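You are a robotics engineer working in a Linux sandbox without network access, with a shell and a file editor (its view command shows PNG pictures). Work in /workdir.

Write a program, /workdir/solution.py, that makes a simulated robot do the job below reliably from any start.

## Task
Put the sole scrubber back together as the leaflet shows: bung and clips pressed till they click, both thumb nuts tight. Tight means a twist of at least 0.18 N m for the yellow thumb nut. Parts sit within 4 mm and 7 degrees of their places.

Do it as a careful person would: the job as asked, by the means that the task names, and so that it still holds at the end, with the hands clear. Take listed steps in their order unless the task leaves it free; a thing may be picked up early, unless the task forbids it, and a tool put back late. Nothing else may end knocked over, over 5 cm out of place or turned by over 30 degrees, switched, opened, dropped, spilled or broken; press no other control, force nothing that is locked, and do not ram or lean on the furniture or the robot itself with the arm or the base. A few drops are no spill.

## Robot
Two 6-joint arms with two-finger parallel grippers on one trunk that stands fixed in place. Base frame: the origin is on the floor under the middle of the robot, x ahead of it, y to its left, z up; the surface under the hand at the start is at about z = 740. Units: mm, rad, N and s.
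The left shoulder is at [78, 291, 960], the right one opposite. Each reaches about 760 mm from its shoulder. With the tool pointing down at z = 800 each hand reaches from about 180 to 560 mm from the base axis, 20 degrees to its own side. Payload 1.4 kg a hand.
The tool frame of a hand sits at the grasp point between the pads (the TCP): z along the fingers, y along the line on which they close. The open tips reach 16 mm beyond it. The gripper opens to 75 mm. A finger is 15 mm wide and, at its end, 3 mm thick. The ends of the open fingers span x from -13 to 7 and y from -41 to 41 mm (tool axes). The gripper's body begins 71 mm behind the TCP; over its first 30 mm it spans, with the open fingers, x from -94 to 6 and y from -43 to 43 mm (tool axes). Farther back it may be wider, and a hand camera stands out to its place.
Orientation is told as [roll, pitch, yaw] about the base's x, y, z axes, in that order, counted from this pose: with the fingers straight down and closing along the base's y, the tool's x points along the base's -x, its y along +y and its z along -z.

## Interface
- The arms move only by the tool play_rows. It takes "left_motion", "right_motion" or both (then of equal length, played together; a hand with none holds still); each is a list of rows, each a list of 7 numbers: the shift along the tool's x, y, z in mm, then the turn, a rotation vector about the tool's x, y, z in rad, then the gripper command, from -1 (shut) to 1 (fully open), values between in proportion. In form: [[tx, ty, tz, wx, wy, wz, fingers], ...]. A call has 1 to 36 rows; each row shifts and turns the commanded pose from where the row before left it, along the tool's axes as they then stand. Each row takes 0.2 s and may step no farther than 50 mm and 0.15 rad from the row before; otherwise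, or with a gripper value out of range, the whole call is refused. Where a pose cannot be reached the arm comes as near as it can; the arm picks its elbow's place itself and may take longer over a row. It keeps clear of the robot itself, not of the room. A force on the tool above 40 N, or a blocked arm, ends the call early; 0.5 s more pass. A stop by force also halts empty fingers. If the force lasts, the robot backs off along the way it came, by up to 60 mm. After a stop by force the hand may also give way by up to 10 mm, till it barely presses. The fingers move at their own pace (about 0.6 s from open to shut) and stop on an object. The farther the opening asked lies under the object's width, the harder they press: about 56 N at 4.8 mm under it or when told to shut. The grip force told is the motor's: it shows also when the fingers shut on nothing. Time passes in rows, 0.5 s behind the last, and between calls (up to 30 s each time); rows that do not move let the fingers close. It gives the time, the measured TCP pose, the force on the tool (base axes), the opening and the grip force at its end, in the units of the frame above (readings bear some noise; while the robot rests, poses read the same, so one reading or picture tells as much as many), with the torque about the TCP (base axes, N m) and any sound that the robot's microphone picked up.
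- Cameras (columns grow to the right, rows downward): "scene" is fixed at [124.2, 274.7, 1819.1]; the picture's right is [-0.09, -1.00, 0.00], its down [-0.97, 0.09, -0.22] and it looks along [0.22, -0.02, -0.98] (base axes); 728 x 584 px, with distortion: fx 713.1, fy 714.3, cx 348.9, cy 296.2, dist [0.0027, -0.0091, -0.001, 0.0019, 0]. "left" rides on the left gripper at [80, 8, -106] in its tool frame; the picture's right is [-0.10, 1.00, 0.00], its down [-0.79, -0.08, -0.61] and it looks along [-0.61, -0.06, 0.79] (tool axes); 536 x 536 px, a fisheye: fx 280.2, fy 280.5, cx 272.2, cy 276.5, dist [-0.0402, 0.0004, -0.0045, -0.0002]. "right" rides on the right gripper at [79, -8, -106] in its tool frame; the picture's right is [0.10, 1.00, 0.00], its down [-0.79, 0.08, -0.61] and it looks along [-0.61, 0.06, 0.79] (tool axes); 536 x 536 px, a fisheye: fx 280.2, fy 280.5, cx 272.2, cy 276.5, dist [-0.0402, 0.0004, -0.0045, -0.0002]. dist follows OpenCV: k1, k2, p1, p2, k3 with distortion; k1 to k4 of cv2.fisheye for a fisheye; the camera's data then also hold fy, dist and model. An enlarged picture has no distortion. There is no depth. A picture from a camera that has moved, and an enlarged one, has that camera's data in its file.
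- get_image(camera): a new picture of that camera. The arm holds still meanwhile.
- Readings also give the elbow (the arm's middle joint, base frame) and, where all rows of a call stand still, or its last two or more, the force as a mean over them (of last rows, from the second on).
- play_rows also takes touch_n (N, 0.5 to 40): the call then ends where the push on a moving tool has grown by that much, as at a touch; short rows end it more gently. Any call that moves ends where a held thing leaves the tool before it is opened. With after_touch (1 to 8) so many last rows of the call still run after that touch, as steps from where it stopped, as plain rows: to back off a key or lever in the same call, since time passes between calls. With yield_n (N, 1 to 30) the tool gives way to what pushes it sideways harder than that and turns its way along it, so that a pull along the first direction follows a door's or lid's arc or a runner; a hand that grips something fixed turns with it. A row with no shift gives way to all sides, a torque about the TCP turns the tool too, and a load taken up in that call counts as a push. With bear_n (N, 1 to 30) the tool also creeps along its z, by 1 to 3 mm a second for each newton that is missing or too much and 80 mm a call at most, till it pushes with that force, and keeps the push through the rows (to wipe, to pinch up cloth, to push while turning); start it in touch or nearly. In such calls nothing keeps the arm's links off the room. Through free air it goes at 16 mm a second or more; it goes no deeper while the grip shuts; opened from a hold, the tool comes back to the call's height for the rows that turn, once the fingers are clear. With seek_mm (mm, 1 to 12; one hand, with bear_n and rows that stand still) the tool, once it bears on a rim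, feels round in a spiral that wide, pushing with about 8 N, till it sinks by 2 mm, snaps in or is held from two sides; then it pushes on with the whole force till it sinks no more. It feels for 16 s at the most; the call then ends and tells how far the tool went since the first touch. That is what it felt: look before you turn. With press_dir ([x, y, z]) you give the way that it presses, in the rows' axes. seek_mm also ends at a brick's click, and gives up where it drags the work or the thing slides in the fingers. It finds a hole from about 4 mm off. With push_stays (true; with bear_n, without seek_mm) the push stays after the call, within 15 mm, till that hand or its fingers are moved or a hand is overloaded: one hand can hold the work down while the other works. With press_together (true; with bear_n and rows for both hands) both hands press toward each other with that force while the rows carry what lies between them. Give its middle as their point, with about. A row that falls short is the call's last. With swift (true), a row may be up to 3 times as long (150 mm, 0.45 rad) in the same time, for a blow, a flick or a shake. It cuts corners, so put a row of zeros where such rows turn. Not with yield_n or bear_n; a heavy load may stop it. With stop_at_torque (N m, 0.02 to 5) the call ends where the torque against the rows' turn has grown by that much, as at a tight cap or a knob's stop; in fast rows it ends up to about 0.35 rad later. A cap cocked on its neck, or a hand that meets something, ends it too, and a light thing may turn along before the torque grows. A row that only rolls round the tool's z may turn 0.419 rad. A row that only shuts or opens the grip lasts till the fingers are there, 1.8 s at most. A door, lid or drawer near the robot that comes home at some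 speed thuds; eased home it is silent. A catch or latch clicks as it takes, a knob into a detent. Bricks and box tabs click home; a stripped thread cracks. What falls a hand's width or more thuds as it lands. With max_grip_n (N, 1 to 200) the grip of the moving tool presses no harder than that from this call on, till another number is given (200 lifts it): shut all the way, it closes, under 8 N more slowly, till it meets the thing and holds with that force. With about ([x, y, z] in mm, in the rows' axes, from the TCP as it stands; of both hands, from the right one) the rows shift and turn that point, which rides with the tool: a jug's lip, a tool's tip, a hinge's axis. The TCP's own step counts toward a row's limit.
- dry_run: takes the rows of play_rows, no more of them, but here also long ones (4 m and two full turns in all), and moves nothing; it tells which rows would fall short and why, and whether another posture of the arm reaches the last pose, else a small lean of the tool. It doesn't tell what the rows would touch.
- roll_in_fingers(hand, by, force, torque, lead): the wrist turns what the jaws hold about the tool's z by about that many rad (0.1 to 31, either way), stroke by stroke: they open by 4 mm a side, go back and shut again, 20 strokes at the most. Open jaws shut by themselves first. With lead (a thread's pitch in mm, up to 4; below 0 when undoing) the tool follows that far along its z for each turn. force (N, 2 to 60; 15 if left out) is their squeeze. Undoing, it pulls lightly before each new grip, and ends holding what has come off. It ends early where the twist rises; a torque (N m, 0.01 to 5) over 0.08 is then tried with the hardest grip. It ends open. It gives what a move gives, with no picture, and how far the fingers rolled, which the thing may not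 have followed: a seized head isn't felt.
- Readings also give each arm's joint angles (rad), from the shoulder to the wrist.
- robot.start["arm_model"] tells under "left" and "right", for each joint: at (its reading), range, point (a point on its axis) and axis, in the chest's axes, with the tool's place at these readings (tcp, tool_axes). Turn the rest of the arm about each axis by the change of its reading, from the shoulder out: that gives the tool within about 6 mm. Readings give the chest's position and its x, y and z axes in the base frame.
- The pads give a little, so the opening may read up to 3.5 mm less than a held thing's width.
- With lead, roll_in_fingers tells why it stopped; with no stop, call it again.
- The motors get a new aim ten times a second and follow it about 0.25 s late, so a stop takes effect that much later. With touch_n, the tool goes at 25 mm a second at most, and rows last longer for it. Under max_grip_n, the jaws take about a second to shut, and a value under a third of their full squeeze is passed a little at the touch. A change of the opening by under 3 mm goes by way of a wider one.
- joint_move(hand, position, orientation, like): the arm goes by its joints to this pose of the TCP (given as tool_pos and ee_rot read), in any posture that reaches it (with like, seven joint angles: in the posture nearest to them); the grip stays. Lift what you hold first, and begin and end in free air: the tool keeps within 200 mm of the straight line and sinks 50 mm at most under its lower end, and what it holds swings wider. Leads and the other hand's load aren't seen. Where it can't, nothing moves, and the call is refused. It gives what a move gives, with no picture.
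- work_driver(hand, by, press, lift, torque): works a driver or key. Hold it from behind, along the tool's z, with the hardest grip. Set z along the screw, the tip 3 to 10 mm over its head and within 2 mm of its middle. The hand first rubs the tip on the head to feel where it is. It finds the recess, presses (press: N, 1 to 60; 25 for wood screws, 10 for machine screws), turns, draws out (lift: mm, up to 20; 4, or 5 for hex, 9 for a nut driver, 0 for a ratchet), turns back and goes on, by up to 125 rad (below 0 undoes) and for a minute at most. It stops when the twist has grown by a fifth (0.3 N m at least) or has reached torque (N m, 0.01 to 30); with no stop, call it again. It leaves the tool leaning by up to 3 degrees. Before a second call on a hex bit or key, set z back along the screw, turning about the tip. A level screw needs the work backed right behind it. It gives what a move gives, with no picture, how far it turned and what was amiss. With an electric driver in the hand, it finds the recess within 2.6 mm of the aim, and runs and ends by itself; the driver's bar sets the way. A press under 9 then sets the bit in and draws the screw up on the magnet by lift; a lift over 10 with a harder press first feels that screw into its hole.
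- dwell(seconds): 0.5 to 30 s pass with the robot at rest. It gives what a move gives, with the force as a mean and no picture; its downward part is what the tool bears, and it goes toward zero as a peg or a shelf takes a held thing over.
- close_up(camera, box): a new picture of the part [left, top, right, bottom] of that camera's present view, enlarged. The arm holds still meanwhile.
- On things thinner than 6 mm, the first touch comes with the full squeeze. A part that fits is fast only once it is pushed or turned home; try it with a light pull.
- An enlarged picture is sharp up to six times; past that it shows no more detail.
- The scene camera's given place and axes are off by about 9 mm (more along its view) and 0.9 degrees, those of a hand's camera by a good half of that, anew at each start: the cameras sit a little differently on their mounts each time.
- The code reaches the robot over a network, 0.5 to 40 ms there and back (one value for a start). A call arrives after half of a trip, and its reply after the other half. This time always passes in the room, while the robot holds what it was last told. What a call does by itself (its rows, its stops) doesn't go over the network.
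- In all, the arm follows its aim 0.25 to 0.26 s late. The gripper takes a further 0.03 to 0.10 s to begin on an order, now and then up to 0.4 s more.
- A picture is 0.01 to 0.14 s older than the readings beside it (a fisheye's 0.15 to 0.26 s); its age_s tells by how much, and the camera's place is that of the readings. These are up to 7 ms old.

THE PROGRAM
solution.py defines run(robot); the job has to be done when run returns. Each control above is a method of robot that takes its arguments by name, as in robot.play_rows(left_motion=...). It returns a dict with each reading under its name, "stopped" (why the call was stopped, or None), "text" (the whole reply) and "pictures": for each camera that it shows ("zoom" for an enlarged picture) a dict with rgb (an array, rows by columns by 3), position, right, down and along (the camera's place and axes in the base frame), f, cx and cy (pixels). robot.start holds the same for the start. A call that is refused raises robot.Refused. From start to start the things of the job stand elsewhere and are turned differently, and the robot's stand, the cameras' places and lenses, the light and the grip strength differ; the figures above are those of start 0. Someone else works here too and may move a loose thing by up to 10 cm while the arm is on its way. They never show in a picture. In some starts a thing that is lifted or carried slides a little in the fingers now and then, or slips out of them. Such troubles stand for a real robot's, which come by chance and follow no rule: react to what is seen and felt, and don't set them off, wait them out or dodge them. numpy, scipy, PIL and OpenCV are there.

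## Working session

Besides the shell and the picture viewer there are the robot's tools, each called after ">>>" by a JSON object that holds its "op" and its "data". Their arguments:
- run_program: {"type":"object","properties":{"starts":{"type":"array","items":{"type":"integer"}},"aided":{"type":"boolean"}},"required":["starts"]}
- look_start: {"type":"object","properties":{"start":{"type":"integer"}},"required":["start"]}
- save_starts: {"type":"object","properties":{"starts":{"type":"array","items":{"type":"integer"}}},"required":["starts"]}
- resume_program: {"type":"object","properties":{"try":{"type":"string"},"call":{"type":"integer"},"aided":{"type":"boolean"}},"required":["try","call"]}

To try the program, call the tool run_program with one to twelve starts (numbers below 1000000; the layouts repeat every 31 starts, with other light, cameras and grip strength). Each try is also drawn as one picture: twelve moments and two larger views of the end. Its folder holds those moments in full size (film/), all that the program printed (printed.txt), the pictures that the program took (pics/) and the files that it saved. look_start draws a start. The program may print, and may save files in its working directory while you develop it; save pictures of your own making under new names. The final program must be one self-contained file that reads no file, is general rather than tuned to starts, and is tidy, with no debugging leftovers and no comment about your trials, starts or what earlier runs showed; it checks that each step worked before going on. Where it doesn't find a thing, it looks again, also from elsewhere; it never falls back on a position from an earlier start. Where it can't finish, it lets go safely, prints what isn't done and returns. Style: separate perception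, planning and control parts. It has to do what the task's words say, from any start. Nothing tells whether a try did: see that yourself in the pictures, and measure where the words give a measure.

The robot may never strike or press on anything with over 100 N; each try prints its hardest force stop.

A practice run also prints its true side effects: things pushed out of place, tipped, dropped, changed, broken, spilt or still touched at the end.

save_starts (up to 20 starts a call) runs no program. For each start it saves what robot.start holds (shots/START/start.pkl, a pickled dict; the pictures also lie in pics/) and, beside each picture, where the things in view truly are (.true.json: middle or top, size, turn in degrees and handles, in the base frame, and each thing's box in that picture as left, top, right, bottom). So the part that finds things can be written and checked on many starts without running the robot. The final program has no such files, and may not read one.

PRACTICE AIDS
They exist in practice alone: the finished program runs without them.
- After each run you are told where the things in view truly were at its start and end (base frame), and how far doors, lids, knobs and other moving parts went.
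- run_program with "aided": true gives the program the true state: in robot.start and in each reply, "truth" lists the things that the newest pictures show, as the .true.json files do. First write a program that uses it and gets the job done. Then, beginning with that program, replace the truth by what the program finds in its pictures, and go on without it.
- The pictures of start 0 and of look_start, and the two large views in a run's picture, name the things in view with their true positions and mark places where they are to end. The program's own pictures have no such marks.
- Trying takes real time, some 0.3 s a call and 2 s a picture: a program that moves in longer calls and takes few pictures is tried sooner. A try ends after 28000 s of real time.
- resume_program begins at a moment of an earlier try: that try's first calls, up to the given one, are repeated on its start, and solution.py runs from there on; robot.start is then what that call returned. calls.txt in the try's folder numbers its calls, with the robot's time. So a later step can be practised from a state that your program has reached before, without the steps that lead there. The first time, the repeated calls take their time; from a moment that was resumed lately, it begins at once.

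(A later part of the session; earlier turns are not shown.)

```bash
cd /workdir; cat src/e_track.py src/f_models.py
```

```text
# =============================================================================
# Perception: fitting shapes to pictures
# =============================================================================


def white_of(rgb):
    """The colour that plain light grey has in a picture."""
    pixels = rgb[::4, ::4].reshape(-1, 3).astype(np.float32)
    high = pixels.max(axis=1)
    grey = (high - pixels.min(axis=1) < 0.22 * high) & (high > np.percentile(high, 55)) & (high < 250)
    return np.median(pixels[grey], axis=0) if grey.sum() > 50 else np.full(3, 150, np.float32)


def sample(image, pixels):
    flat = np.asarray(pixels, np.float32).reshape(-1, 2)
    values = ndimage.map_coordinates(image, flat[:, ::-1].T, order=1, mode="nearest")
    return values.reshape(np.shape(pixels)[:-1])


class Shot:
    """A placed view with the screens, as (solids, pose) pairs, that may hide things in it."""

    CELL = 4

    def __init__(self, view, white, screens=()):
        self.view, self.white, self.screens = view, white, list(screens)
        self.images, self.depth = {}, None

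    @property
    def eye(self):
        return self.view.pose.p

    def behind(self, screens):
        """The same picture with further screens."""
        other = Shot(self.view, self.white, self.screens + list(screens))
        other.images = self.images
        return other

    def image(self, colour, blur=0.0):
        """How strongly each pixel shows a colour, 1 being its usual strength."""
        if "tones" not in self.images:
            hue, saturation, value = cv2.split(cv2.cvtColor(self.view.rgb / self.white, cv2.COLOR_RGB2HSV))
            self.images["tones"] = hue, saturation * value, (self.view.rgb / self.white).mean(axis=2)
        if (colour, blur) not in self.images:
            hue, chroma, brightness = self.images["tones"]
            if blur:
                image = cv2.GaussianBlur(np.clip(self.image(colour), 0, 1), (0, 0), blur)
            elif colour.hue is None:
                image = np.clip(1 - (brightness + colour.width * chroma) / colour.strength, 0, 1)
            else:
                apart = np.abs(hue - colour.hue)
                image = np.clip(3 - 2 * np.minimum(apart, 360 - apart) / colour.width, 0, 1) * chroma / colour.strength
            self.images[colour, blur] = image.astype(np.float32)
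        return self.images[colour, blur]

    def scale(self, point):
        """Pixels per millimetre at a point."""
        pixels = self.view.project(point + np.vstack([np.zeros(3), self.view.pose.R.T[:2]]))
        return np.linalg.norm(pixels[1:] - pixels[0], axis=1).mean()

    def reach(self, rays, swell):
        reach = np.full(len(rays), np.inf)
        for solids, pose in self.screens:
            reach = np.minimum(reach, cast(solids, pose.inv()(self.eye), rays @ pose.R, swell)[0])
        return reach

    def hides(self, points, swell=1.5):
        return self.reach(unit(points - self.eye), swell) < np.linalg.norm(points - self.eye, axis=1) - swell

    def look_up(self, image, points):
        """An image's values at many points, and which of them are in sight."""
        if self.depth is None:
            columns, rows = (np.arange(0, size, self.CELL) + self.CELL / 2 for size in self.view.size)
            rays = self.view.rays_of(grid(columns, rows)) @ self.view.pose.R.T
            self.depth = self.reach(rays, 1.0).reshape(len(columns), len(rows))
        local = self.view.pose.inv()(points)
        pixels = self.view.pixels_of(local)
        seen = self.view.inside(pixels) & (local[..., 2] > 0)
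        column, row = np.moveaxis(np.round(pixels * seen[..., None]).astype(int), -1, 0)
        seen &= np.linalg.norm(local, axis=-1) < self.depth[column // self.CELL, row // self.CELL] + 8
        return image[row, column], seen

    def flattened(self, image, plane, half, step):
        """An image laid onto the x-y plane of a pose, with where it is in sight and the points that it stands for."""
        ticks = both_ways(half, step)
        points = plane(grid(ticks, ticks, [0])).reshape(len(ticks), len(ticks), 3)
        values, seen = self.look_up(image, points)
        return values * seen, seen, points


class Matches:
    """Points of a shape, each tied along a direction in the picture to the pixel where it was found."""

    def __init__(self, view, points, found, normals, weights, expected):
        self.view, self.points, self.found, self.normals = view, points, found, normals
        self.weights, self.expected = weights, expected

    def misfit(self, pose):
        return np.sum((self.view.project(pose(self.points)) - self.found) * self.normals, axis=1)


class Shape:
    """Solids that show one colour."""

    def __init__(self, colour, solids):
        self.colour, self.solids = colour, solids
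        corners = np.vstack([solid.corners for solid in solids])
        self.low, self.high = corners.min(axis=0), corners.max(axis=0)
        self.middle, self.size = (self.low + self.high) / 2, (self.high - self.low).max()

    def stain(self, shot):
        """An image in which the shape makes a bright patch."""
        return shot.image(self.colour, 1)

    def probes(self, eye, count):
        """Points on and round the shape, as seen from an eye, with the shade expected at each."""
        rim = 0.2 * np.median(self.high - self.low)
        aims = np.random.default_rng(0).uniform(self.low - rim, self.high + rim, (count, 3))
        rays = unit(aims - eye)
        reach, shade = cast(self.solids, eye, rays)
        nearest = min(np.linalg.norm(self.middle - eye) - 0.3 * self.size, reach.min())
        points = eye + rays * np.where(np.isfinite(reach), reach, nearest)[:, None]
        return points[np.isfinite(shade)], shade[np.isfinite(shade)]

    def match(self, shot, pose, radius):
        """Ties each piece of visible edge to the nearest fitting step in the picture."""
        view = shot.view
        eye, scale = pose.inv()(shot.eye), shot.scale(pose(self.middle))
        outlines = [solid.outline(eye, np.clip(5 / scale, 0.8, 5)) for solid in self.solids]
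        points, along, length = (np.concatenate(column) for column in zip(*outlines))
        across = unit(np.cross(unit(points - eye), along) + 1e-9)
        reach, shade = cast(self.solids, eye, unit(np.vstack([points + 0.25 * across, points - 0.25 * across]) - eye))
        step = np.nan_to_num(np.subtract(*shade.reshape(2, -1)))
        pixels = view.project(pose(points))
        keep = reach.reshape(2, -1).min(axis=0) > np.linalg.norm(points - eye, axis=1) - 2.0
        keep &= (np.abs(step) > 0.25) & view.inside(pixels, 3)
        keep[keep] = ~shot.hides(pose(points[keep]))
        points, along, across, length, step, pixels = (a[keep] for a in (points, along, across, length, step, pixels))
        tangents = view.project(pose(points + along)) - pixels
        stretch = np.linalg.norm(tangents, axis=1) + 1e-9
        tangents /= stretch[:, None]
        normals = tangents[:, ::-1] * (1, -1)
        normals *= np.sign(np.sum((view.project(pose(points + across)) - pixels) * normals, axis=1) * step)[:, None]
        offsets, slopes = nearest_steps(shot.image(self.colour), pixels, tangents, normals, radius)
        expected = np.abs(step) * np.minimum(length * stretch / 4, 1.0)
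        weights = expected * np.clip(slopes / (0.12 * np.abs(step)) - 0.25, 0, 1)
        return Matches(view, points, pixels + offsets[:, None] * normals, normals, weights, expected)


class Dots(Shape):
    """A plate with dark dots on its top face."""

    def __init__(self, colour, solids, dots, radius):
        super().__init__(colour, solids)
        self.dots, self.radius = dots, radius
        self.window = grid(both_ways(2 * radius, 0.5), both_ways(2 * radius, 0.5), [0])
        self.window = self.window[np.linalg.norm(self.window, axis=1) < 1.8 * radius]

    def stain(self, shot):
        specks = cv2.morphologyEx(shot.image(self.colour), cv2.MORPH_TOPHAT, np.ones((6, 6), np.uint8))
        return np.clip(specks / 0.04 - 1, 0, 2) * (shot.image(self.colour, 3) < 0.6)

    def match(self, shot, pose, radius):
        """Ties each visible dot to the middle of the dark spot beside it."""
        view, image = shot.view, shot.image(self.colour)
        dots = self.dots[view.inside(view.project(pose(self.dots)), 8)]
        dots = dots[~shot.hides(pose(dots), self.radius + 1)]
        spots, off_middle = dots.copy(), np.linalg.norm(self.window, axis=1) / self.radius
        for _ in range(3):
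            dark = sample(image, view.project(pose(spots[:, None] + self.window)))
            plate = np.median(dark[:, off_middle > 1.3], axis=1)
            contrast = np.percentile(dark, 88, axis=1) - plate
            mass = np.clip((dark - plate[:, None]) / (contrast[:, None] + 1e-3) - 0.3, 0, 0.4) + 1e-6
            spots += mass @ self.window / mass.sum(axis=1, keepdims=True)
        roundness = mass[:, off_middle < 0.8].mean(axis=1) - mass[:, off_middle > 1.3].mean(axis=1)
        weights = np.clip(contrast / 0.06 - 0.5, 0, 1) * np.clip(roundness / 0.1 - 2, 0, 1)
        return Matches(view, np.repeat(dots, 2, axis=0), np.repeat(view.project(pose(spots)), 2, axis=0),
                       np.tile(np.eye(2), (len(dots), 1)), np.repeat(2 * weights, 2), np.full(2 * len(dots), 2.0))

    def search(self, shot, plane, half, yaws, step):
        """The best match of the dots on the plane of a pose, among turns about its z, and its likeness."""
        level = self.dots[0, 2]
        dark, seen, points = shot.flattened(shot.image(self.colour), plane @ upright(0, 0, level), half, step)
        dark = cv2.GaussianBlur(dark.astype(np.float32), (0, 0), 1.0 / step)
        disc = cv2.getStructuringElement(cv2.MORPH_ELLIPSE, (2 * round(1.7 * self.radius / step) + 1,) * 2)
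        spots = np.minimum(cv2.morphologyEx(dark, cv2.MORPH_TOPHAT, disc), 0.2) * cv2.erode(seen.astype(np.uint8), disc)
        reach = round(0.55 * self.size / step)
        rough = np.random.default_rng(0).normal(0, 0.02, spots.shape).astype(np.float32)
        best = plane, -1.0
        for yaw in yaws:
            stamp = np.zeros((2 * reach + 1,) * 2, np.float32)
            for x, y, _ in self.dots @ turn_z(yaw).T / step + reach:
                cv2.circle(stamp, (round(16 * y), round(16 * x)), round(16 * self.radius / step), 1.0, -1, shift=4)
            _, score, _, (column, row) = cv2.minMaxLoc(cv2.matchTemplate(spots + rough, stamp, cv2.TM_CCOEFF_NORMED))
            if score > best[1]:
                best = Pose(plane.R @ turn_z(yaw), points[row + reach, column + reach]) @ upright(0, 0, -level), score
        return best


def nearest_steps(image, pixels, tangents, normals, radius):
    """How far along each normal the image rises most steeply nearby, and how steeply."""
    offsets = both_ways(radius + 2, 0.5)
    lines = pixels[:, None] + offsets[:, None] * normals[:, None]
    profile = sum(sample(image, lines + k * tangents[:, None]) for k in (-1, 0, 1)) / 3
    slope = ndimage.gaussian_filter1d(profile, 1.6, axis=1, order=1, mode="nearest") * 2
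    peaks = np.zeros_like(slope)
    peaks[:, 1:-1] = slope[:, 1:-1] * ((slope[:, 1:-1] >= slope[:, :-2]) & (slope[:, 1:-1] > slope[:, 2:]))
    best = np.clip(np.argmax(peaks * np.exp(-0.5 * (offsets / (0.8 * radius)) ** 2), axis=1), 1, len(offsets) - 2)
    rows = np.arange(len(best))
    before, peak, after = (slope[rows, best + k] for k in (-1, 0, 1))
    shift = np.clip(0.5 * (before - after) / np.minimum(before - 2 * peak + after, -1e-9), -1, 1)
    return offsets[best] + 0.5 * shift, peaks[rows, best]


@dataclass
class Fit:
    """A pose, the share of the shape's edges that were found there, their amount, and the pose's covariance."""
    pose: Pose
    share: float
    amount: float
    covariance: np.ndarray


def spread_of(angles, lengths, axes=np.eye(3)):
    """The covariance of a pose that may be off by so much about and along some axes."""
    both = np.kron(np.eye(2), axes)
    return both @ np.diag(np.square([*np.broadcast_to(angles, 3), *np.broadcast_to(lengths, 3)])) @ both.T


def fit_shape(shot, shape, guess, spread, radii, start=None):
    """Refines a shape's pose; `spread` is the guess's covariance in the shape's axes, `radii` are in pixels."""
    trust = np.linalg.inv(spread)
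    change = (guess.inv() @ (start or guess)).twist
    steps = np.diag([1e-4] * 3 + [1e-2] * 3)
    for radius in radii:
        matches = shape.match(shot, guess.nudged(change), radius)
        if matches.weights.sum() < 3:
            return Fit(guess.nudged(change), 0.0, 0.0, spread)
        error = matches.misfit(guess.nudged(change))
        slopes = np.stack([(matches.misfit(guess.nudged(change + step)) - error) / step.max() for step in steps], 1)
        move = np.zeros(6)
        for scale in np.geomspace(radius / 2, max(radius / 8, 0.45), 5):
            firm = matches.weights / (1 + ((error + slopes @ move) / scale) ** 2) ** 2 / (3 * scale) ** 2
            sure = (slopes.T * firm) @ slopes + trust
            move = -np.linalg.solve(sure, (slopes.T * firm) @ error + trust @ change)
        change = change + move
    pose = guess.nudged(change)
    amount = matches.weights[np.abs(matches.misfit(pose)) < max(1.2, radii[-1] / 2.5)].sum()
    return Fit(pose, amount / matches.expected.sum(), amount, np.linalg.inv(sure))


def likeness(shot, shape, points, shade):
    """Correlation of the picture with the expected shades for stacks of probes, less where they are hidden."""
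    blur = np.clip(round(0.02 * shape.size * shot.scale(points.reshape(-1, 3).mean(axis=0))), 1, 3)
    values, seen = shot.look_up(shot.image(shape.colour, blur), points)
    share = seen / (seen.sum(axis=-1, keepdims=True) + 1e-6)
    values = values - np.sum(share * values, axis=-1, keepdims=True)
    shade = shade - np.sum(share * shade, axis=-1, keepdims=True)
    scatter = (np.sum(share * values ** 2, axis=-1) + 0.006) * (np.sum(share * shade ** 2, axis=-1) + 0.003)
    return np.sum(share * values * shade, axis=-1) / np.sqrt(scatter) * np.minimum(seen.mean(axis=-1) / 0.6, 1) ** 0.5


def search(shots, shape, poses, shifts, count=300):
    """The most likely among some poses, each moved by some shifts, and its likeness."""
    best = poses[0], -1.0
    for pose in poses:
        scores = np.zeros(len(shifts))
        for shot in shots:
            points, shade = shape.probes(pose.inv()(shot.eye), count)
            scores += likeness(shot, shape, pose(points) + shifts[:, None], shade) / len(shots)
        if scores.max() > best[1]:
            best = pose.shifted(shifts[scores.argmax()]), scores.max()
    return best


def level_shifts(reach, step):
    return grid(both_ways(reach, step), both_ways(reach, step), [0])


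def search_round_eye(shot, shape, guess, reach):
    """The most likely among turns of a guess round the camera, by up to `reach` rad, and its likeness."""
    points, shade = shape.probes(guess.inv()(shot.eye), 900)
    spokes, best = guess(points) - shot.eye, np.zeros(3)
    for ticks in (both_ways(reach, reach / 4), both_ways(reach / 6, reach / 12)):
        turns = best + grid(ticks, ticks, ticks)
        turned = spokes @ np.swapaxes(Rotation.from_rotvec(turns).as_matrix(), 1, 2)
        scores = likeness(shot, shape, shot.eye + turned, shade)
        best = turns[scores.argmax()]
    return guess.turned(best, shot.eye), scores.max()


# =============================================================================
# What the things look like
#
# The work frame lies in the middle of the scrubber's top face, with x toward the soap ring and y toward the studs.
# A part's frame lies in the middle of its underside, the roller's in the middle of its axle.
# =============================================================================


@dataclass(frozen=True)
class Colour:
    """A hue in degrees with its width and usual chroma.

    Without a hue it is darkness below the brightness `strength`, with chroma counting `width` times as brightness.
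    """
    hue: float
    width: float
    strength: float


RED, ORANGE, YELLOW = Colour(3, 10, 0.75), Colour(21, 7, 0.85), Colour(45, 7, 0.85)
GREEN, TEAL, BLUE = Colour(155, 12, 0.3), Colour(186, 18, 0.38), Colour(223, 14, 0.25)
WOOD, PRINT = Colour(33, 7, 0.5), Colour(176, 18, 0.17)
DARK, BLACK, DULL = Colour(None, 0, 0.75), Colour(None, 1.5, 0.75), Colour(None, 0, 1.6)
ANY = math.nan

TABLE = -72.0
TABLE_HEIGHT = 740.0
BOARD_TOP = TABLE + 9
WELL_Y = -39.0
STUDS = ((-85.0, 50.25), (85.0, 50.25))
STUD_TOP = 72.0
RING = (113.05, -51.55)
BUTTON = (-113.05, -54.65)
WIDE_OPEN = 75.0

# A finger from tip to root: tool z, x of its back edge, and its inner and outer face's distance from the pad.
FINGER = ((16, -6, 0, 2.5), (0, -20, 0.6, 4.8), (-13, -32, 1, 7.7), (-32, -55, 4, 15), (-45, -80, 5.4, 20.7))
ROLL_AXIS = vec(-44, 0, 0)
PAD = vec(0, 0, 9)


@functools.lru_cache(maxsize=None)
def finger_solids(opening):
    return [Solid([(x, side * (opening / 2 + y), z) for z, back, *faces in pair for x in (7, back) for y in faces], 1, 1)
            for side in (-1, 1) for pair in zip(FINGER, FINGER[1:])]


@functools.lru_cache(maxsize=None)
def palm_solids(opening):
    carriers = [block((-98, 9), (side * (opening / 2 - 1), side * (opening / 2 + 29)), (-58, -45)) for side in (-1, 1)]
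    return carriers + [block((-97, 9), (-47, 47), (-86, -56)), drum(29, (-200, -86), centre=ROLL_AXIS[:2])]


def gripper_solids(opening):
    return finger_solids(round(opening)) + palm_solids(round(opening))


CAMERA_SOLIDS = [block((72, 103), (-23, 23), (-136, -104)), block((-15, 75), (-12, 12), (-135, -95))]
ROLL_MOTOR = block((-141, -70), (-30, 30), (-205, -135))
TRUNK = [block((-75, 158), (-425, 425), (860, 898))] + [drum(50, (898, 1010), centre=(60, y)) for y in (-300, 300)]


def housing(*shades):
    return [block((-137.6, -56), (-87.8, 87.8), (-60, -0.55), *shades),
            block((56, 137.6), (-87.8, 87.8), (-60, -0.55), *shades),
            block((-56, 56), (-87.8, -77.75), (-60, -0.55), *shades),
            block((-56, 56), (0.4, 87.8), (-60, -0.55), *shades)]


SCRUBBER = Shape(TEAL, [
    *housing(1, 0.55),
    block((-138.6, 138.6), (-88.8, 88.8), (TABLE, -60), 0, 0),
    block((-56, 56), (-77.75, 0.4), (-60, -26)),
    *(block((-39.7, 39.7), (y - 2.05, y + 2.05), (0, 1.7), 0, 0) for y in 17.05 + 16 * np.arange(4)),
    drum(8.7, (0, 4.1), 0, 0, centre=BUTTON),
    drum(21.2, (0, 20.2), 0, 0, centre=RING),
    drum(17.2, (19.2, 20.5), centre=RING),
    *(drum(13.1, (0, 4), 0, ANY, centre=stud) for stud in STUDS),
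    *(drum(6, (0, 76), centre=stud) for stud in STUDS),
    *(block((side * 58, side * 82), (-51, -25), (0, 22)) for side in (-1, 1))])

SCRUBBER_BODY = [
    *housing(),
    block((-139, 139), (-89, 89), (TABLE, -52)),
    block((-160, 160), (-13, 13), (TABLE, TABLE + 7)),
    block((-40, 40), (15, 67), (0, 2)),
    drum(12, (0, 7), centre=BUTTON),
    drum(21.2, (0, 20.2), centre=RING),
    *(drum(13.1, (0, 4), centre=stud) for stud in STUDS),
    *(drum(4.75, (0, STUD_TOP), centre=stud) for stud in STUDS),
    *(block((side * x[0], side * x[1]), (WELL_Y - y, WELL_Y + y), z) for side in (-1, 1)
      for x, y, z in (((50, 56), 39, (-52, -35)), ((60, 72), 10, (0, 18)), ((76, 79), 11.5, (0, 15))))]

# The leaflet's frame lies under the middle of its lower edge. Each drawing: middle and half size on the sheet.
SHEET = Pose(turn((math.radians(69), 0, 0)), (0, 3, 8))
DRAWINGS = ((-152, 221, 40, 26), (-51, 216, 49, 27), (50, 216, 46, 27), (151, 214, 36, 24), (-151, 127, 36, 24),
            (-50, 124, 32, 21), (50, 124, 32, 21), (151, 126, 36, 23), (-100, 47, 43, 28), (102, 45, 53, 33))
LEAFLET = Shape(PRINT, [block((x - w, x + w), (y - h, y + h), (-1, 0), 1, 1) for x, y, w, h in DRAWINGS])
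LEAFLET_BODY = Solid([(x, y, z) for x in (-214, 214) for y, z in ((-2, 0), (106, 290), (147, 290), (147, 0))])
WALL = block((-1500, 1500), (150, 400), (0, 1200))
TABLE_TOP = block((-1500, 1500), (-1500, 1500), (TABLE - 40, TABLE))

ON_SIDE = turn((0, math.pi / 2, 0))
ON_BACK = turn((math.pi / 2, 0, 0))
ON_HEAD = turn((math.pi, 0, 0))
ROUND = [turn_z(angle) for angle in np.arange(24) * math.pi / 12]
TWO_WAYS = [np.eye(3), turn_z(math.pi)]


@dataclass(eq=False)
class Hold:
    """A way to grip a part: the tool's yaw on it, the height of the fingertips on it, and its width there."""
    yaw: float
    tips: float
    width: float
    cost: float = 0.0


@dataclass(eq=False)
class Kind:
    """A sort of thing: its looks and body, the turns that leave it alike, the ways it can rest, and its seats.

    `entry` is how far above a seat it first meets the scrubber, and `push` the force that takes it home.
    """
    name: str
    shape: Shape
    body: list
    alike: list
    rests: list
    holds: tuple = ()
    seats: tuple = ()
    entry: float = 0.0
    push: float = 0.0
    clicks: bool = False

    def __post_init__(self):
        self.corners = np.vstack([solid.corners for solid in self.body])
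        self.skin = np.vstack([solid.skin(6) for solid in self.body])
        self.middle = (self.corners.min(axis=0) + self.corners.max(axis=0)) / 2

    def resting(self, R, x, y, level):
        """Its pose when turned by R, with its middle over x, y and its lowest point on a level."""
        middle = R @ self.middle
        return Pose(R, (x - middle[0], y - middle[1], level - (self.corners @ R[2]).min()))


def bung():
    solids = [drum(11, (8, 22), 1, 0.6), drum(7, (0, 8))]
    return Kind("drain bung", Shape(RED, solids), solids, ROUND, [np.eye(3), ON_SIDE, ON_HEAD],
                holds=(Hold(0, 11, 22),), seats=(upright(0, WELL_Y, -60),), entry=8, push=20, clicks=True)


def sieve():
    solids = [block((-55, 55), (-38, 38), (0, 2)), block((-3, 3), (-15, 15), (2, 16))]
    dots = grid([-5, -4, -3, -2, -1, 1, 2, 3, 4, 5], range(-3, 4), [0]) * 9.17 + (0, 0, 2)
    return Kind("sieve", Dots(DULL, solids, dots, 2.3), solids, TWO_WAYS, [np.eye(3)],
                holds=(Hold(math.pi / 2, 5, 6),), seats=(upright(0, WELL_Y, -35),), entry=35, push=6)


def roller():
    solids = [shaft(23, (-50.5, 50.5), 1, 1), shaft(4, (-74.5, 74.5), 0, 0)]
    alike = [flip @ turn((angle, 0, 0)) for flip in TWO_WAYS for angle in np.arange(24) * math.pi / 12]
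    return Kind("roller brush", Shape(BLUE, solids), solids, alike, [np.eye(3)],
                holds=(Hold(0, -8, 47),), seats=(upright(0, WELL_Y, 8),), entry=14, push=6)


def clip():
    solids = [block((-8.55, 8.55), (-14, 14), (18.2, 26.7), 1, 0.65),
              *(block((-8.55, 8.55), (side * 10.3, side * 14), (0, 18.2), 0.65, 0.65) for side in (-1, 1))]
    return Kind("axle clip", Shape(ORANGE, solids), solids, TWO_WAYS, [np.eye(3), ON_SIDE, ON_BACK, ON_HEAD],
                holds=(Hold(0, 11, 28), Hold(math.pi / 2, 17.5, 17, 0.3)),
                seats=(upright(-66, WELL_Y, 0), upright(66, WELL_Y, 0)), entry=18, push=20, clicks=True)


def brush():
    solids = [drum(15, (52, 55), 0, 0.6), drum(5, (54.5, 55.05), 0.6, 0.6), drum(26, (4, 52), 1, 1)]
    return Kind("side brush", Shape(BLACK, solids), [drum(27, (3, 53)), drum(15, (0, 55))], ROUND, [np.eye(3), ON_SIDE],
                holds=(Hold(0, 28, 55),), seats=tuple(upright(*stud, 4) for stud in STUDS), entry=68, push=6)


def nut():
    solids = [drum(14.4, (4, 16), 1, 0.6), drum(4.1, (15.5, 16.05), 0.25, 0.25), drum(8, (0, 4))]
    return Kind("thumb nut", Shape(YELLOW, solids), solids, ROUND, [np.eye(3), ON_SIDE, ON_HEAD],
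                holds=(Hold(0, 4.5, 29),), seats=tuple(upright(*stud, 59) for stud in STUDS), entry=13, push=6)


def bottle():
    solids = [drum(17, (0, 2.2), 0.7, 0.7), drum(17, (2.2, 56.6), 0, 0), drum(17, (56.6, 58.2), 1, 1),
              drum(17, (58.2, 69.2), 1, 1, top_radius=11.4), drum(11.3, (69.2, 85), 0, 0)]
    return Kind("soap bottle", Shape(GREEN, solids), [drum(17, (0, 62)), drum(11.3, (62, 85))], ROUND,
                [np.eye(3), ON_SIDE], holds=(Hold(0, 38, 34), Hold(0, 70, 22.5, 0.3)), seats=(upright(*RING, 0),),
                entry=20, push=6)


STEPS = BUNG, SIEVE, ROLLER, CLIP, BRUSH, NUT, BOTTLE = bung(), sieve(), roller(), clip(), brush(), nut(), bottle()
```

```bash
cd /workdir; cat src/g_calib.py src/h_find.py
```

```text
# =============================================================================
# Perception: where the hands and cameras truly are
# =============================================================================


def read_pose(reply, hand):
    return Pose(Rotation.from_euler("xyz", reply[hand + "_ee_rot"]).as_matrix() @ TOOL_DOWN, reply[hand + "_tool_pos"])


@dataclass
class Capture:
    """A hand camera's picture with the arm's joints and opening at that moment."""
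    hand: str
    joints: np.ndarray
    opening: float
    picture: dict
    white: np.ndarray


def wrist_sag(joints):
    """How far the wrist's joints give under the gripper's weight."""
    sag = np.zeros_like(joints)
    sag[..., 3] = 0.0165 * np.sin(joints[..., 1:4].sum(axis=-1))
    sag[..., 4] = 0.0107 * np.cos(joints[..., 4])
    return sag


class Calibration:
    """A Kalman filter for the scrubber's place (x, y, z, yaw) and for each arm's joint, foot and camera errors."""

    JOINT_ERRORS = {"left": slice(4, 10), "right": slice(18, 24)}
    FOOT_ERRORS = {"left": slice(10, 12), "right": slice(24, 26)}
    CAMERA_ERRORS = {"left": slice(12, 18), "right": slice(26, 32)}
    CAMERA_SPREAD = spread_of(0.009, 7.0)
    STEPS = np.eye(32) * 1e-4

    def __init__(self, start):
        self.arms = {hand: Kinematics(start, hand) for hand in HANDS}
        self.mounts = {hand: read_pose(start, hand).inv() @ View(start["pictures"][hand]).pose for hand in HANDS}
        self.state = np.zeros(32)
        self.state[2] = TABLE_HEIGHT - TABLE
        self.covariance = np.diag(np.square([50, 50, 4, 0.1] + ([0.03] * 6 + [0.014] * 2 + [0] * 6) * 2))
        for hand in HANDS:
            self.covariance[self.CAMERA_ERRORS[hand], self.CAMERA_ERRORS[hand]] = self.CAMERA_SPREAD

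    def stand(self, hand=None, state=None):
        """The robot's base frame in the work frame, as it leans for one of the arms."""
        state = self.state if state is None else state
        lean = Pose().turned((*state[self.FOOT_ERRORS[hand]], 0), self.arms[hand].foot) if hand else Pose()
        return upright(*state[:4]).inv() @ lean

    def tool(self, hand, joints, state=None):
        errors = (self.state if state is None else state)[self.JOINT_ERRORS[hand]] + wrist_sag(joints)
        return self.stand(hand, state) @ self.arms[hand].tool_at(joints + errors)

    def camera(self, hand, joints, state=None):
        error = (self.state if state is None else state)[self.CAMERA_ERRORS[hand]]
        return self.tool(hand, joints, state) @ Pose().nudged(error).inv() @ self.mounts[hand]

    def solve(self, hand, tools):
        """The joint readings that truly give these tool poses, and the slack in mm that is left at each."""
        stand, arm = self.stand(hand).inv(), self.arms[hand]
        joints, reach = arm.solve(stand.R @ np.array([tool.R for tool in tools]), stand([tool.p for tool in tools]))
        joints = joints - self.state[self.JOINT_ERRORS[hand]]
        joints = joints - wrist_sag(joints)
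        return joints, np.minimum(reach, arm.room(joints))

    def shot(self, capture):
        view = View(capture.picture)
        view.pose = self.camera(capture.hand, capture.joints)
        return Shot(view, capture.white, [(gripper_solids(capture.opening), self.tool(capture.hand, capture.joints)),
                                          (TRUNK, self.stand())])

    def moved(self, hand, travel):
        """The joints' errors change a little with the way that they travel."""
        errors = self.JOINT_ERRORS[hand]
        self.covariance[errors, errors] += np.diag(np.minimum(travel / 0.5, 1) * 0.002 ** 2)

    def set_camera(self, hand, fingers):
        """Takes the camera's error from a fit of the fingers in the tool's frame."""
        errors = self.CAMERA_ERRORS[hand]
        self.state[errors] = fingers.pose.twist
        self.covariance[errors, errors] = fingers.covariance + spread_of(0.002, 0.5)

    def set_scrubber(self, pose):
        """Moves the work frame to a first guess of the scrubber's pose."""
        placed = self.stand().inv() @ pose
        self.state[[0, 1, 3]] = *placed.p[:2], placed.yaw

    def observe(self, capture, scrubber):
        """Learns from a fit of the scrubber in a capture's shot, unless it disagrees with all that is known."""
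        in_camera = self.camera(capture.hand, capture.joints).inv() @ scrubber.pose

        def misfit(state):
            return (self.camera(capture.hand, capture.joints, state) @ in_camera).twist

        noise, state = scrubber.covariance + spread_of(0.0015, 0.25), self.state
        for _ in range(3):
            error = misfit(state)
            slopes = np.stack([(misfit(state + step) - error) / 1e-4 for step in self.STEPS], 1)
            error += slopes @ (self.state - state)
            doubt = np.linalg.inv(slopes @ self.covariance @ slopes.T + noise)
            gain = self.covariance @ slopes.T @ doubt
            state = self.state - gain @ error
        self.last = misfit(self.state), error @ doubt @ error  #DEV
        if error @ doubt @ error > 80:
            return False
        self.state, self.covariance = state, self.covariance - gain @ slopes @ self.covariance
        self.covariance = (self.covariance + self.covariance.T) / 2
        return True

    def doubt(self, capture):
        """By how many rad the scrubber may lie off its expected place in a capture."""
        camera = self.camera(capture.hand, capture.joints)
        slopes = np.stack([(camera @ self.camera(capture.hand, capture.joints, self.state + step).inv()).twist / 1e-4
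                           for step in self.STEPS], 1)
        spread = np.diag(slopes @ self.covariance @ slopes.T)
        return math.sqrt(spread[:3].sum() / 4 + spread[3:].sum() / (camera.p @ camera.p))


def fit_fingers(calibration, captures):
    """Fits the open fingers in the tool's frame, on what stays dark through several captures."""
    view = View(captures[0].picture)
    view.pose = calibration.mounts[captures[0].hand]
    light = np.max([capture.picture["rgb"] / capture.white for capture in captures], axis=0)
    view.rgb = np.clip(light * 200, 0, 255).astype(np.uint8)
    shot = Shot(view, np.full(3, 200, np.float32))
    fingers = Shape(DARK, finger_solids(WIDE_OPEN) + palm_solids(WIDE_OPEN)[:3])
    shifts = grid(both_ways(9, 1.5), both_ways(9, 1.5), both_ways(18, 2)) @ view.pose.R.T
    start, _ = search([shot], fingers, [Pose()], shifts, 1500)
    return fit_shape(shot, fingers, Pose(), Calibration.CAMERA_SPREAD, (8, 6, 4, 3, 3), start)


# =============================================================================
# Perception: finding things
# =============================================================================


@dataclass(eq=False)
class Thing:
    """Something that was seen, and how well it matched its kind."""
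    kind: Kind
    pose: Pose
    score: float

    @property
    def middle(self):
        return self.pose(self.kind.middle)


class Plan:
    """A level patch of ground as a grid of points, onto which the images of several shots are laid."""

    def __init__(self, shots, x, y, level, step):
        self.shots, self.step = shots, step
        columns, rows = np.arange(*x, step), np.arange(*y, step)
        self.points = grid(columns, rows, [level]).reshape(len(columns), len(rows), 3)

    def blend(self, image_of):
        """The mean of the shots' images, the near and steep ones counting most, and where any shows the ground."""
        total, weight = np.zeros(self.points.shape[:2], np.float32), np.zeros(self.points.shape[:2], np.float32)
        for shot in self.shots:
            values, seen = shot.look_up(image_of(shot), self.points)
            worth = seen * view_worth(shot, self.points)
            total, weight = total + worth * values, weight + worth
        return total / (weight + 1e-6), weight > 0.01

    def peaks(self, shape, size, count):
        """Places where a shape's stain stands out in a patch of about that size, the clearest first."""
        values, seen = self.blend(shape.stain)
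        inner, outer, cover = (cv2.GaussianBlur(np.float32(image), (0, 0), share * size / self.step)
                               for image, share in ((values, 0.3), (values, 0.8), (seen, 0.8)))
        standout = (inner - outer / np.maximum(cover, 0.3)) * seen
        tops = np.nonzero((standout == ndimage.maximum_filter(standout, round(size / self.step))) & (standout > 0.06))
        return self.points[tops][np.argsort(-standout[tops])[:count]]


def view_worth(shot, points):
    """How well a shot would show things at some points: the nearer and the steeper, the better."""
    offset = shot.eye - points
    distance = np.linalg.norm(offset, axis=-1)
    return np.minimum(shot.view.focal[0] / distance, 1.5) ** 2 * (offset[..., 2] / distance) ** 2


def find_scrubber(shot):
    """A first guess of the scrubber's pose, with its studs away from the origin, and its likeness."""
    best = Pose(), -1.0
    for x, y, _ in Plan([shot], (100, 1000), (-900, 900), -15, 20).peaks(SCRUBBER, 220, 2):
        poses = [upright(x, y, 0, math.atan2(y, x) - math.pi / 2 + yaw) for yaw in both_ways(1.4, 0.14)]
        pose, _ = search([shot], SCRUBBER, poses, level_shifts(72, 12), 400)
        found = search([shot], SCRUBBER, [pose.turned(UP * yaw) for yaw in both_ways(0.1, 0.05)], level_shifts(12, 4), 900)
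        best = max(best, found, key=lambda pair: pair[1])
    return best


def fit_scrubber(shot, doubt, lean=0.06):
    """Fits the scrubber, which may lie `doubt` rad off its place as the camera sees it."""
    start, radii = Pose(), (10, 6, 4, 3)
    if doubt > 0.015:
        start, radii = search_round_eye(shot, SCRUBBER, start, min(2.5 * doubt, 0.16))[0], (16, 10, 6, 4, 3)
    return fit_shape(shot, SCRUBBER, start, spread_of((lean, lean, 0.06), 15.0), radii)


def find_leaflet(shots):
    """The leaflet's pose behind the scrubber, and its likeness."""
    poses = [upright(0, 0, TABLE, yaw) @ SHEET for yaw in both_ways(0.1, 0.1)]
    shifts = grid(both_ways(500, 14), np.arange(60, 260, 14), [0])
    ranked = sorted(((search([shot], LEAFLET, poses, shifts, 250), shot) for shot in shots), key=lambda pair: -pair[0][1])
    (pose, _), best = ranked[0][0], [shot for _, shot in ranked[:3]]
    pose, score = search(best, LEAFLET, [pose.turned(UP * yaw) for yaw in both_ways(0.1, 0.02)], level_shifts(21, 3), 600)
    return pose @ SHEET.inv(), score


def find_board(plan):
    """The draining board as a solid: the wooden patch nearest to the scrubber, or None."""
    wooden = plan.blend(lambda shot: shot.image(WOOD, 1))[0] > 0.45
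    labels, count = ndimage.label(ndimage.binary_opening(wooden, iterations=2))
    patches = [plan.points[labels == label] for label in range(1, count + 1)]
    patches = [patch for patch in patches if len(patch) * plan.step ** 2 > 5000]
    if not patches:
        return None
    patch = min(patches, key=lambda patch: np.linalg.norm(patch.mean(axis=0)))
    middle, size, angle = cv2.minAreaRect(np.float32(patch[:, :2]))
    outline = cv2.boxPoints((middle, (size[0] + plan.step, size[1] + plan.step), angle))
    return Solid([(x, y, z) for x, y in outline for z in (TABLE, BOARD_TOP)])


def match_rest(shot, kind, rest, place, level, reach):
    """The likeliest pose for a thing that rests one way within reach of a place, and its likeness."""
    if isinstance(kind.shape, Dots):
        plane = upright(*place[:2], level)
        pose, _ = kind.shape.search(shot, plane, 0.6 * kind.shape.size + reach, np.arange(0, math.pi, 0.07), 1.5)
        pose, score = kind.shape.search(shot, pose, 0.6 * kind.shape.size, both_ways(0.05, 0.02), 1.0)
        return pose, min(score / 0.8, 1)
    on_end = abs(rest[2, 2]) > 0.5
    yaws = ROUND if not on_end else ROUND[:1] if kind.alike is ROUND else ROUND[:12]
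    step = max(kind.shape.size / 16, reach / 5)
    poses = [kind.resting(yaw @ rest, *place[:2], level) for yaw in yaws]
    pose, _ = search([shot], kind.shape, poses, level_shifts(reach, step), 200)
    poses = [pose.turned(UP * yaw, pose(kind.middle)) for yaw in (both_ways(0.17, 0.085) if len(yaws) > 1 else [0])]
    return search([shot], kind.shape, poses, level_shifts(step, step / 3), 600)


def identify(shots, kind, place, level, reach):
    """The likeliest way for a thing of a kind to rest within reach of a place, going by some shots, the best first."""
    best = None
    for rest in kind.rests:
        found = [match_rest(shot, kind, rest, place, level, reach) for shot in shots]
        score = np.average([score for _, score in found], weights=[view_worth(shot, place) for shot in shots])
        if best is None or score > best.score + (0.04 if best.pose.lean < 0.1 else 0):
            best = Thing(kind, found[0][0], score)
        if best.score > 0.84 or best.score < 0.3:
            break
    return best


def best_shots(shots, place, size, count):
    """The shots that show most of a thing of some size at a place, and show it best."""
    around = place + grid(*[(-size / 2, size / 2)] * 2, (0, size / 2))
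    worth = [shot.look_up(shot.view.rgb, around)[1].mean() ** 3 * view_worth(shot, place) for shot in shots]
    return [shots[index] for index in np.argsort(worth)[::-1][:count] if worth[index] > 0.1 * max(worth)]


def fit_part(shot, kind, guess, tight, loose):
    """Fits a part near a guess, with the looser of two spreads only where that plainly does better."""
    reach = np.clip(3 * shot.scale(guess.p), 5, 26)
    radii = np.geomspace(reach, 3.5, 5)
    near = fit_shape(shot, kind.shape, guess, tight, radii)
    far = fit_shape(shot, kind.shape, guess, loose, radii, near.pose)
    return far if far.share > near.share + 0.1 else near


def fit_resting(shot, thing):
    """Fits a thing that rests on its level, or leans a little."""
    axes = thing.pose.R.T
    return fit_part(shot, thing.kind, thing.pose, spread_of((0.004, 0.004, 0.15), (5, 5, 1.5), axes),
                    spread_of(0.15, 6, axes))


def fit_held(shot, kind, tool, grip):
    """Fits a part between the fingers, where it may have slid; `grip` is its pose in the tool's frame."""
    guess, axes = tool @ grip, grip.R.T
    tight, loose = spread_of(0.005, (1.5, 1, 1.5), axes), spread_of((0.04, 0.15, 0.04), (4, 1, 4), axes)
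    fit = fit_part(shot, kind, guess, tight, loose)
    if fit.share < 0.6:
        swung = [guess.turned(tool.R[:, 1] * angle, tool(PAD)) for angle in both_ways(0.6, 0.1)]
        slid = search([shot], kind.shape, swung, grid(both_ways(12, 1.5), [0], both_ways(16, 2)) @ tool.R.T)[0]
        fit = max(fit, fit_part(shot, kind, slid, loose, loose), key=lambda fit: fit.share)
    return fit


class World:
    """What is known of the table: the leaflet, the board, the loose things and the parts that sit in their seats."""

    def __init__(self):
        self.backdrop = [([LEAFLET_BODY, WALL], upright(-150, 100, TABLE)), ([LEAFLET_BODY], upright(-350, 100, TABLE))]
        self.extent = (-520, 520), (-290, 290)
        self.board, self.loose, self.seated = None, [], []

    def set_leaflet(self, pose):
        """Until it is found, the leaflet is taken to be wherever it might stand."""
        self.backdrop = [([LEAFLET_BODY], pose), ([WALL], upright(0, pose.p[1], TABLE))]
        self.extent = self.extent[0], (pose.p[1] - 365, pose.p[1] + 150)

    def free_seats(self, kind):
        return [seat for seat in kind.seats if not any(taken is seat for _, taken in self.seated)]

    def candidates(self, kind):
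        """The loose things of a kind, the surest first."""
        return sorted((thing for thing in self.loose if thing.kind is kind), key=lambda thing: -thing.score)

    def level_at(self, place):
        return BOARD_TOP if self.board and self.board.depth(vec(*place[:2], TABLE + 4)) < 0 else TABLE

    def assembled(self):
        return [(kind.body, seat) for kind, seat in self.seated]

    def screens(self):
        return [(SCRUBBER_BODY, Pose()), *self.backdrop, *self.assembled()]

    def bodies(self, without=None):
        things = [thing for kind in STEPS for thing in self.candidates(kind)[:len(self.free_seats(kind))]]
        return [(thing.kind.body, thing.pose) for thing in things if thing is not without]

    def obstacles(self, without=None):
        return [([TABLE_TOP] + [self.board] * bool(self.board), Pose()), *self.screens(), *self.bodies(without)]

    def plan(self, shots, level):
        return Plan(shots, *self.extent, level, 4.0)

    def take_in(self, shots, kind):
        """Notes the things of a kind that some shots show, in place of those that were known there."""
        size = np.median(kind.shape.high - kind.shape.low)
        level = TABLE + (60 if kind is BOTTLE else kind.resting(np.eye(3), 0, 0, 0)(kind.middle)[2] + 3)
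        seen = []
        for place in self.plan(shots, level).peaks(kind.shape, size, len(kind.seats) + 2):
            clearest = best_shots(shots, place, size, 2)
            if clearest:
                seen.append(identify(clearest, kind, place, self.level_at(place), 0.3 * kind.shape.size + 5))
        self.loose = [thing for thing in self.loose
                      if thing.kind is not kind or not any(in_plain_sight(shot, thing) for shot in shots)]
        for thing in seen:
            self.note(thing)

    def note(self, new):
        """Keeps a thing, unless something that matches better stands in its place."""
        twins = [old for old in self.candidates(new.kind)
                 if np.linalg.norm((old.middle - new.middle)[:2]) < 0.5 * new.kind.shape.size + 5]
        if new.score > 0.62 and all(new.score > old.score - 0.03 for old in twins):
            self.loose = [thing for thing in self.loose if thing not in twins] + [new]


def in_plain_sight(shot, thing):
    corners = thing.pose(thing.kind.corners[thing.kind.corners[:, 2] > thing.kind.middle[2]])
    seen = shot.view.inside(shot.view.project(corners), 25) & ~shot.hides(corners, 6.0)
    return seen.all() and view_worth(shot, thing.middle) > 0.4
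```

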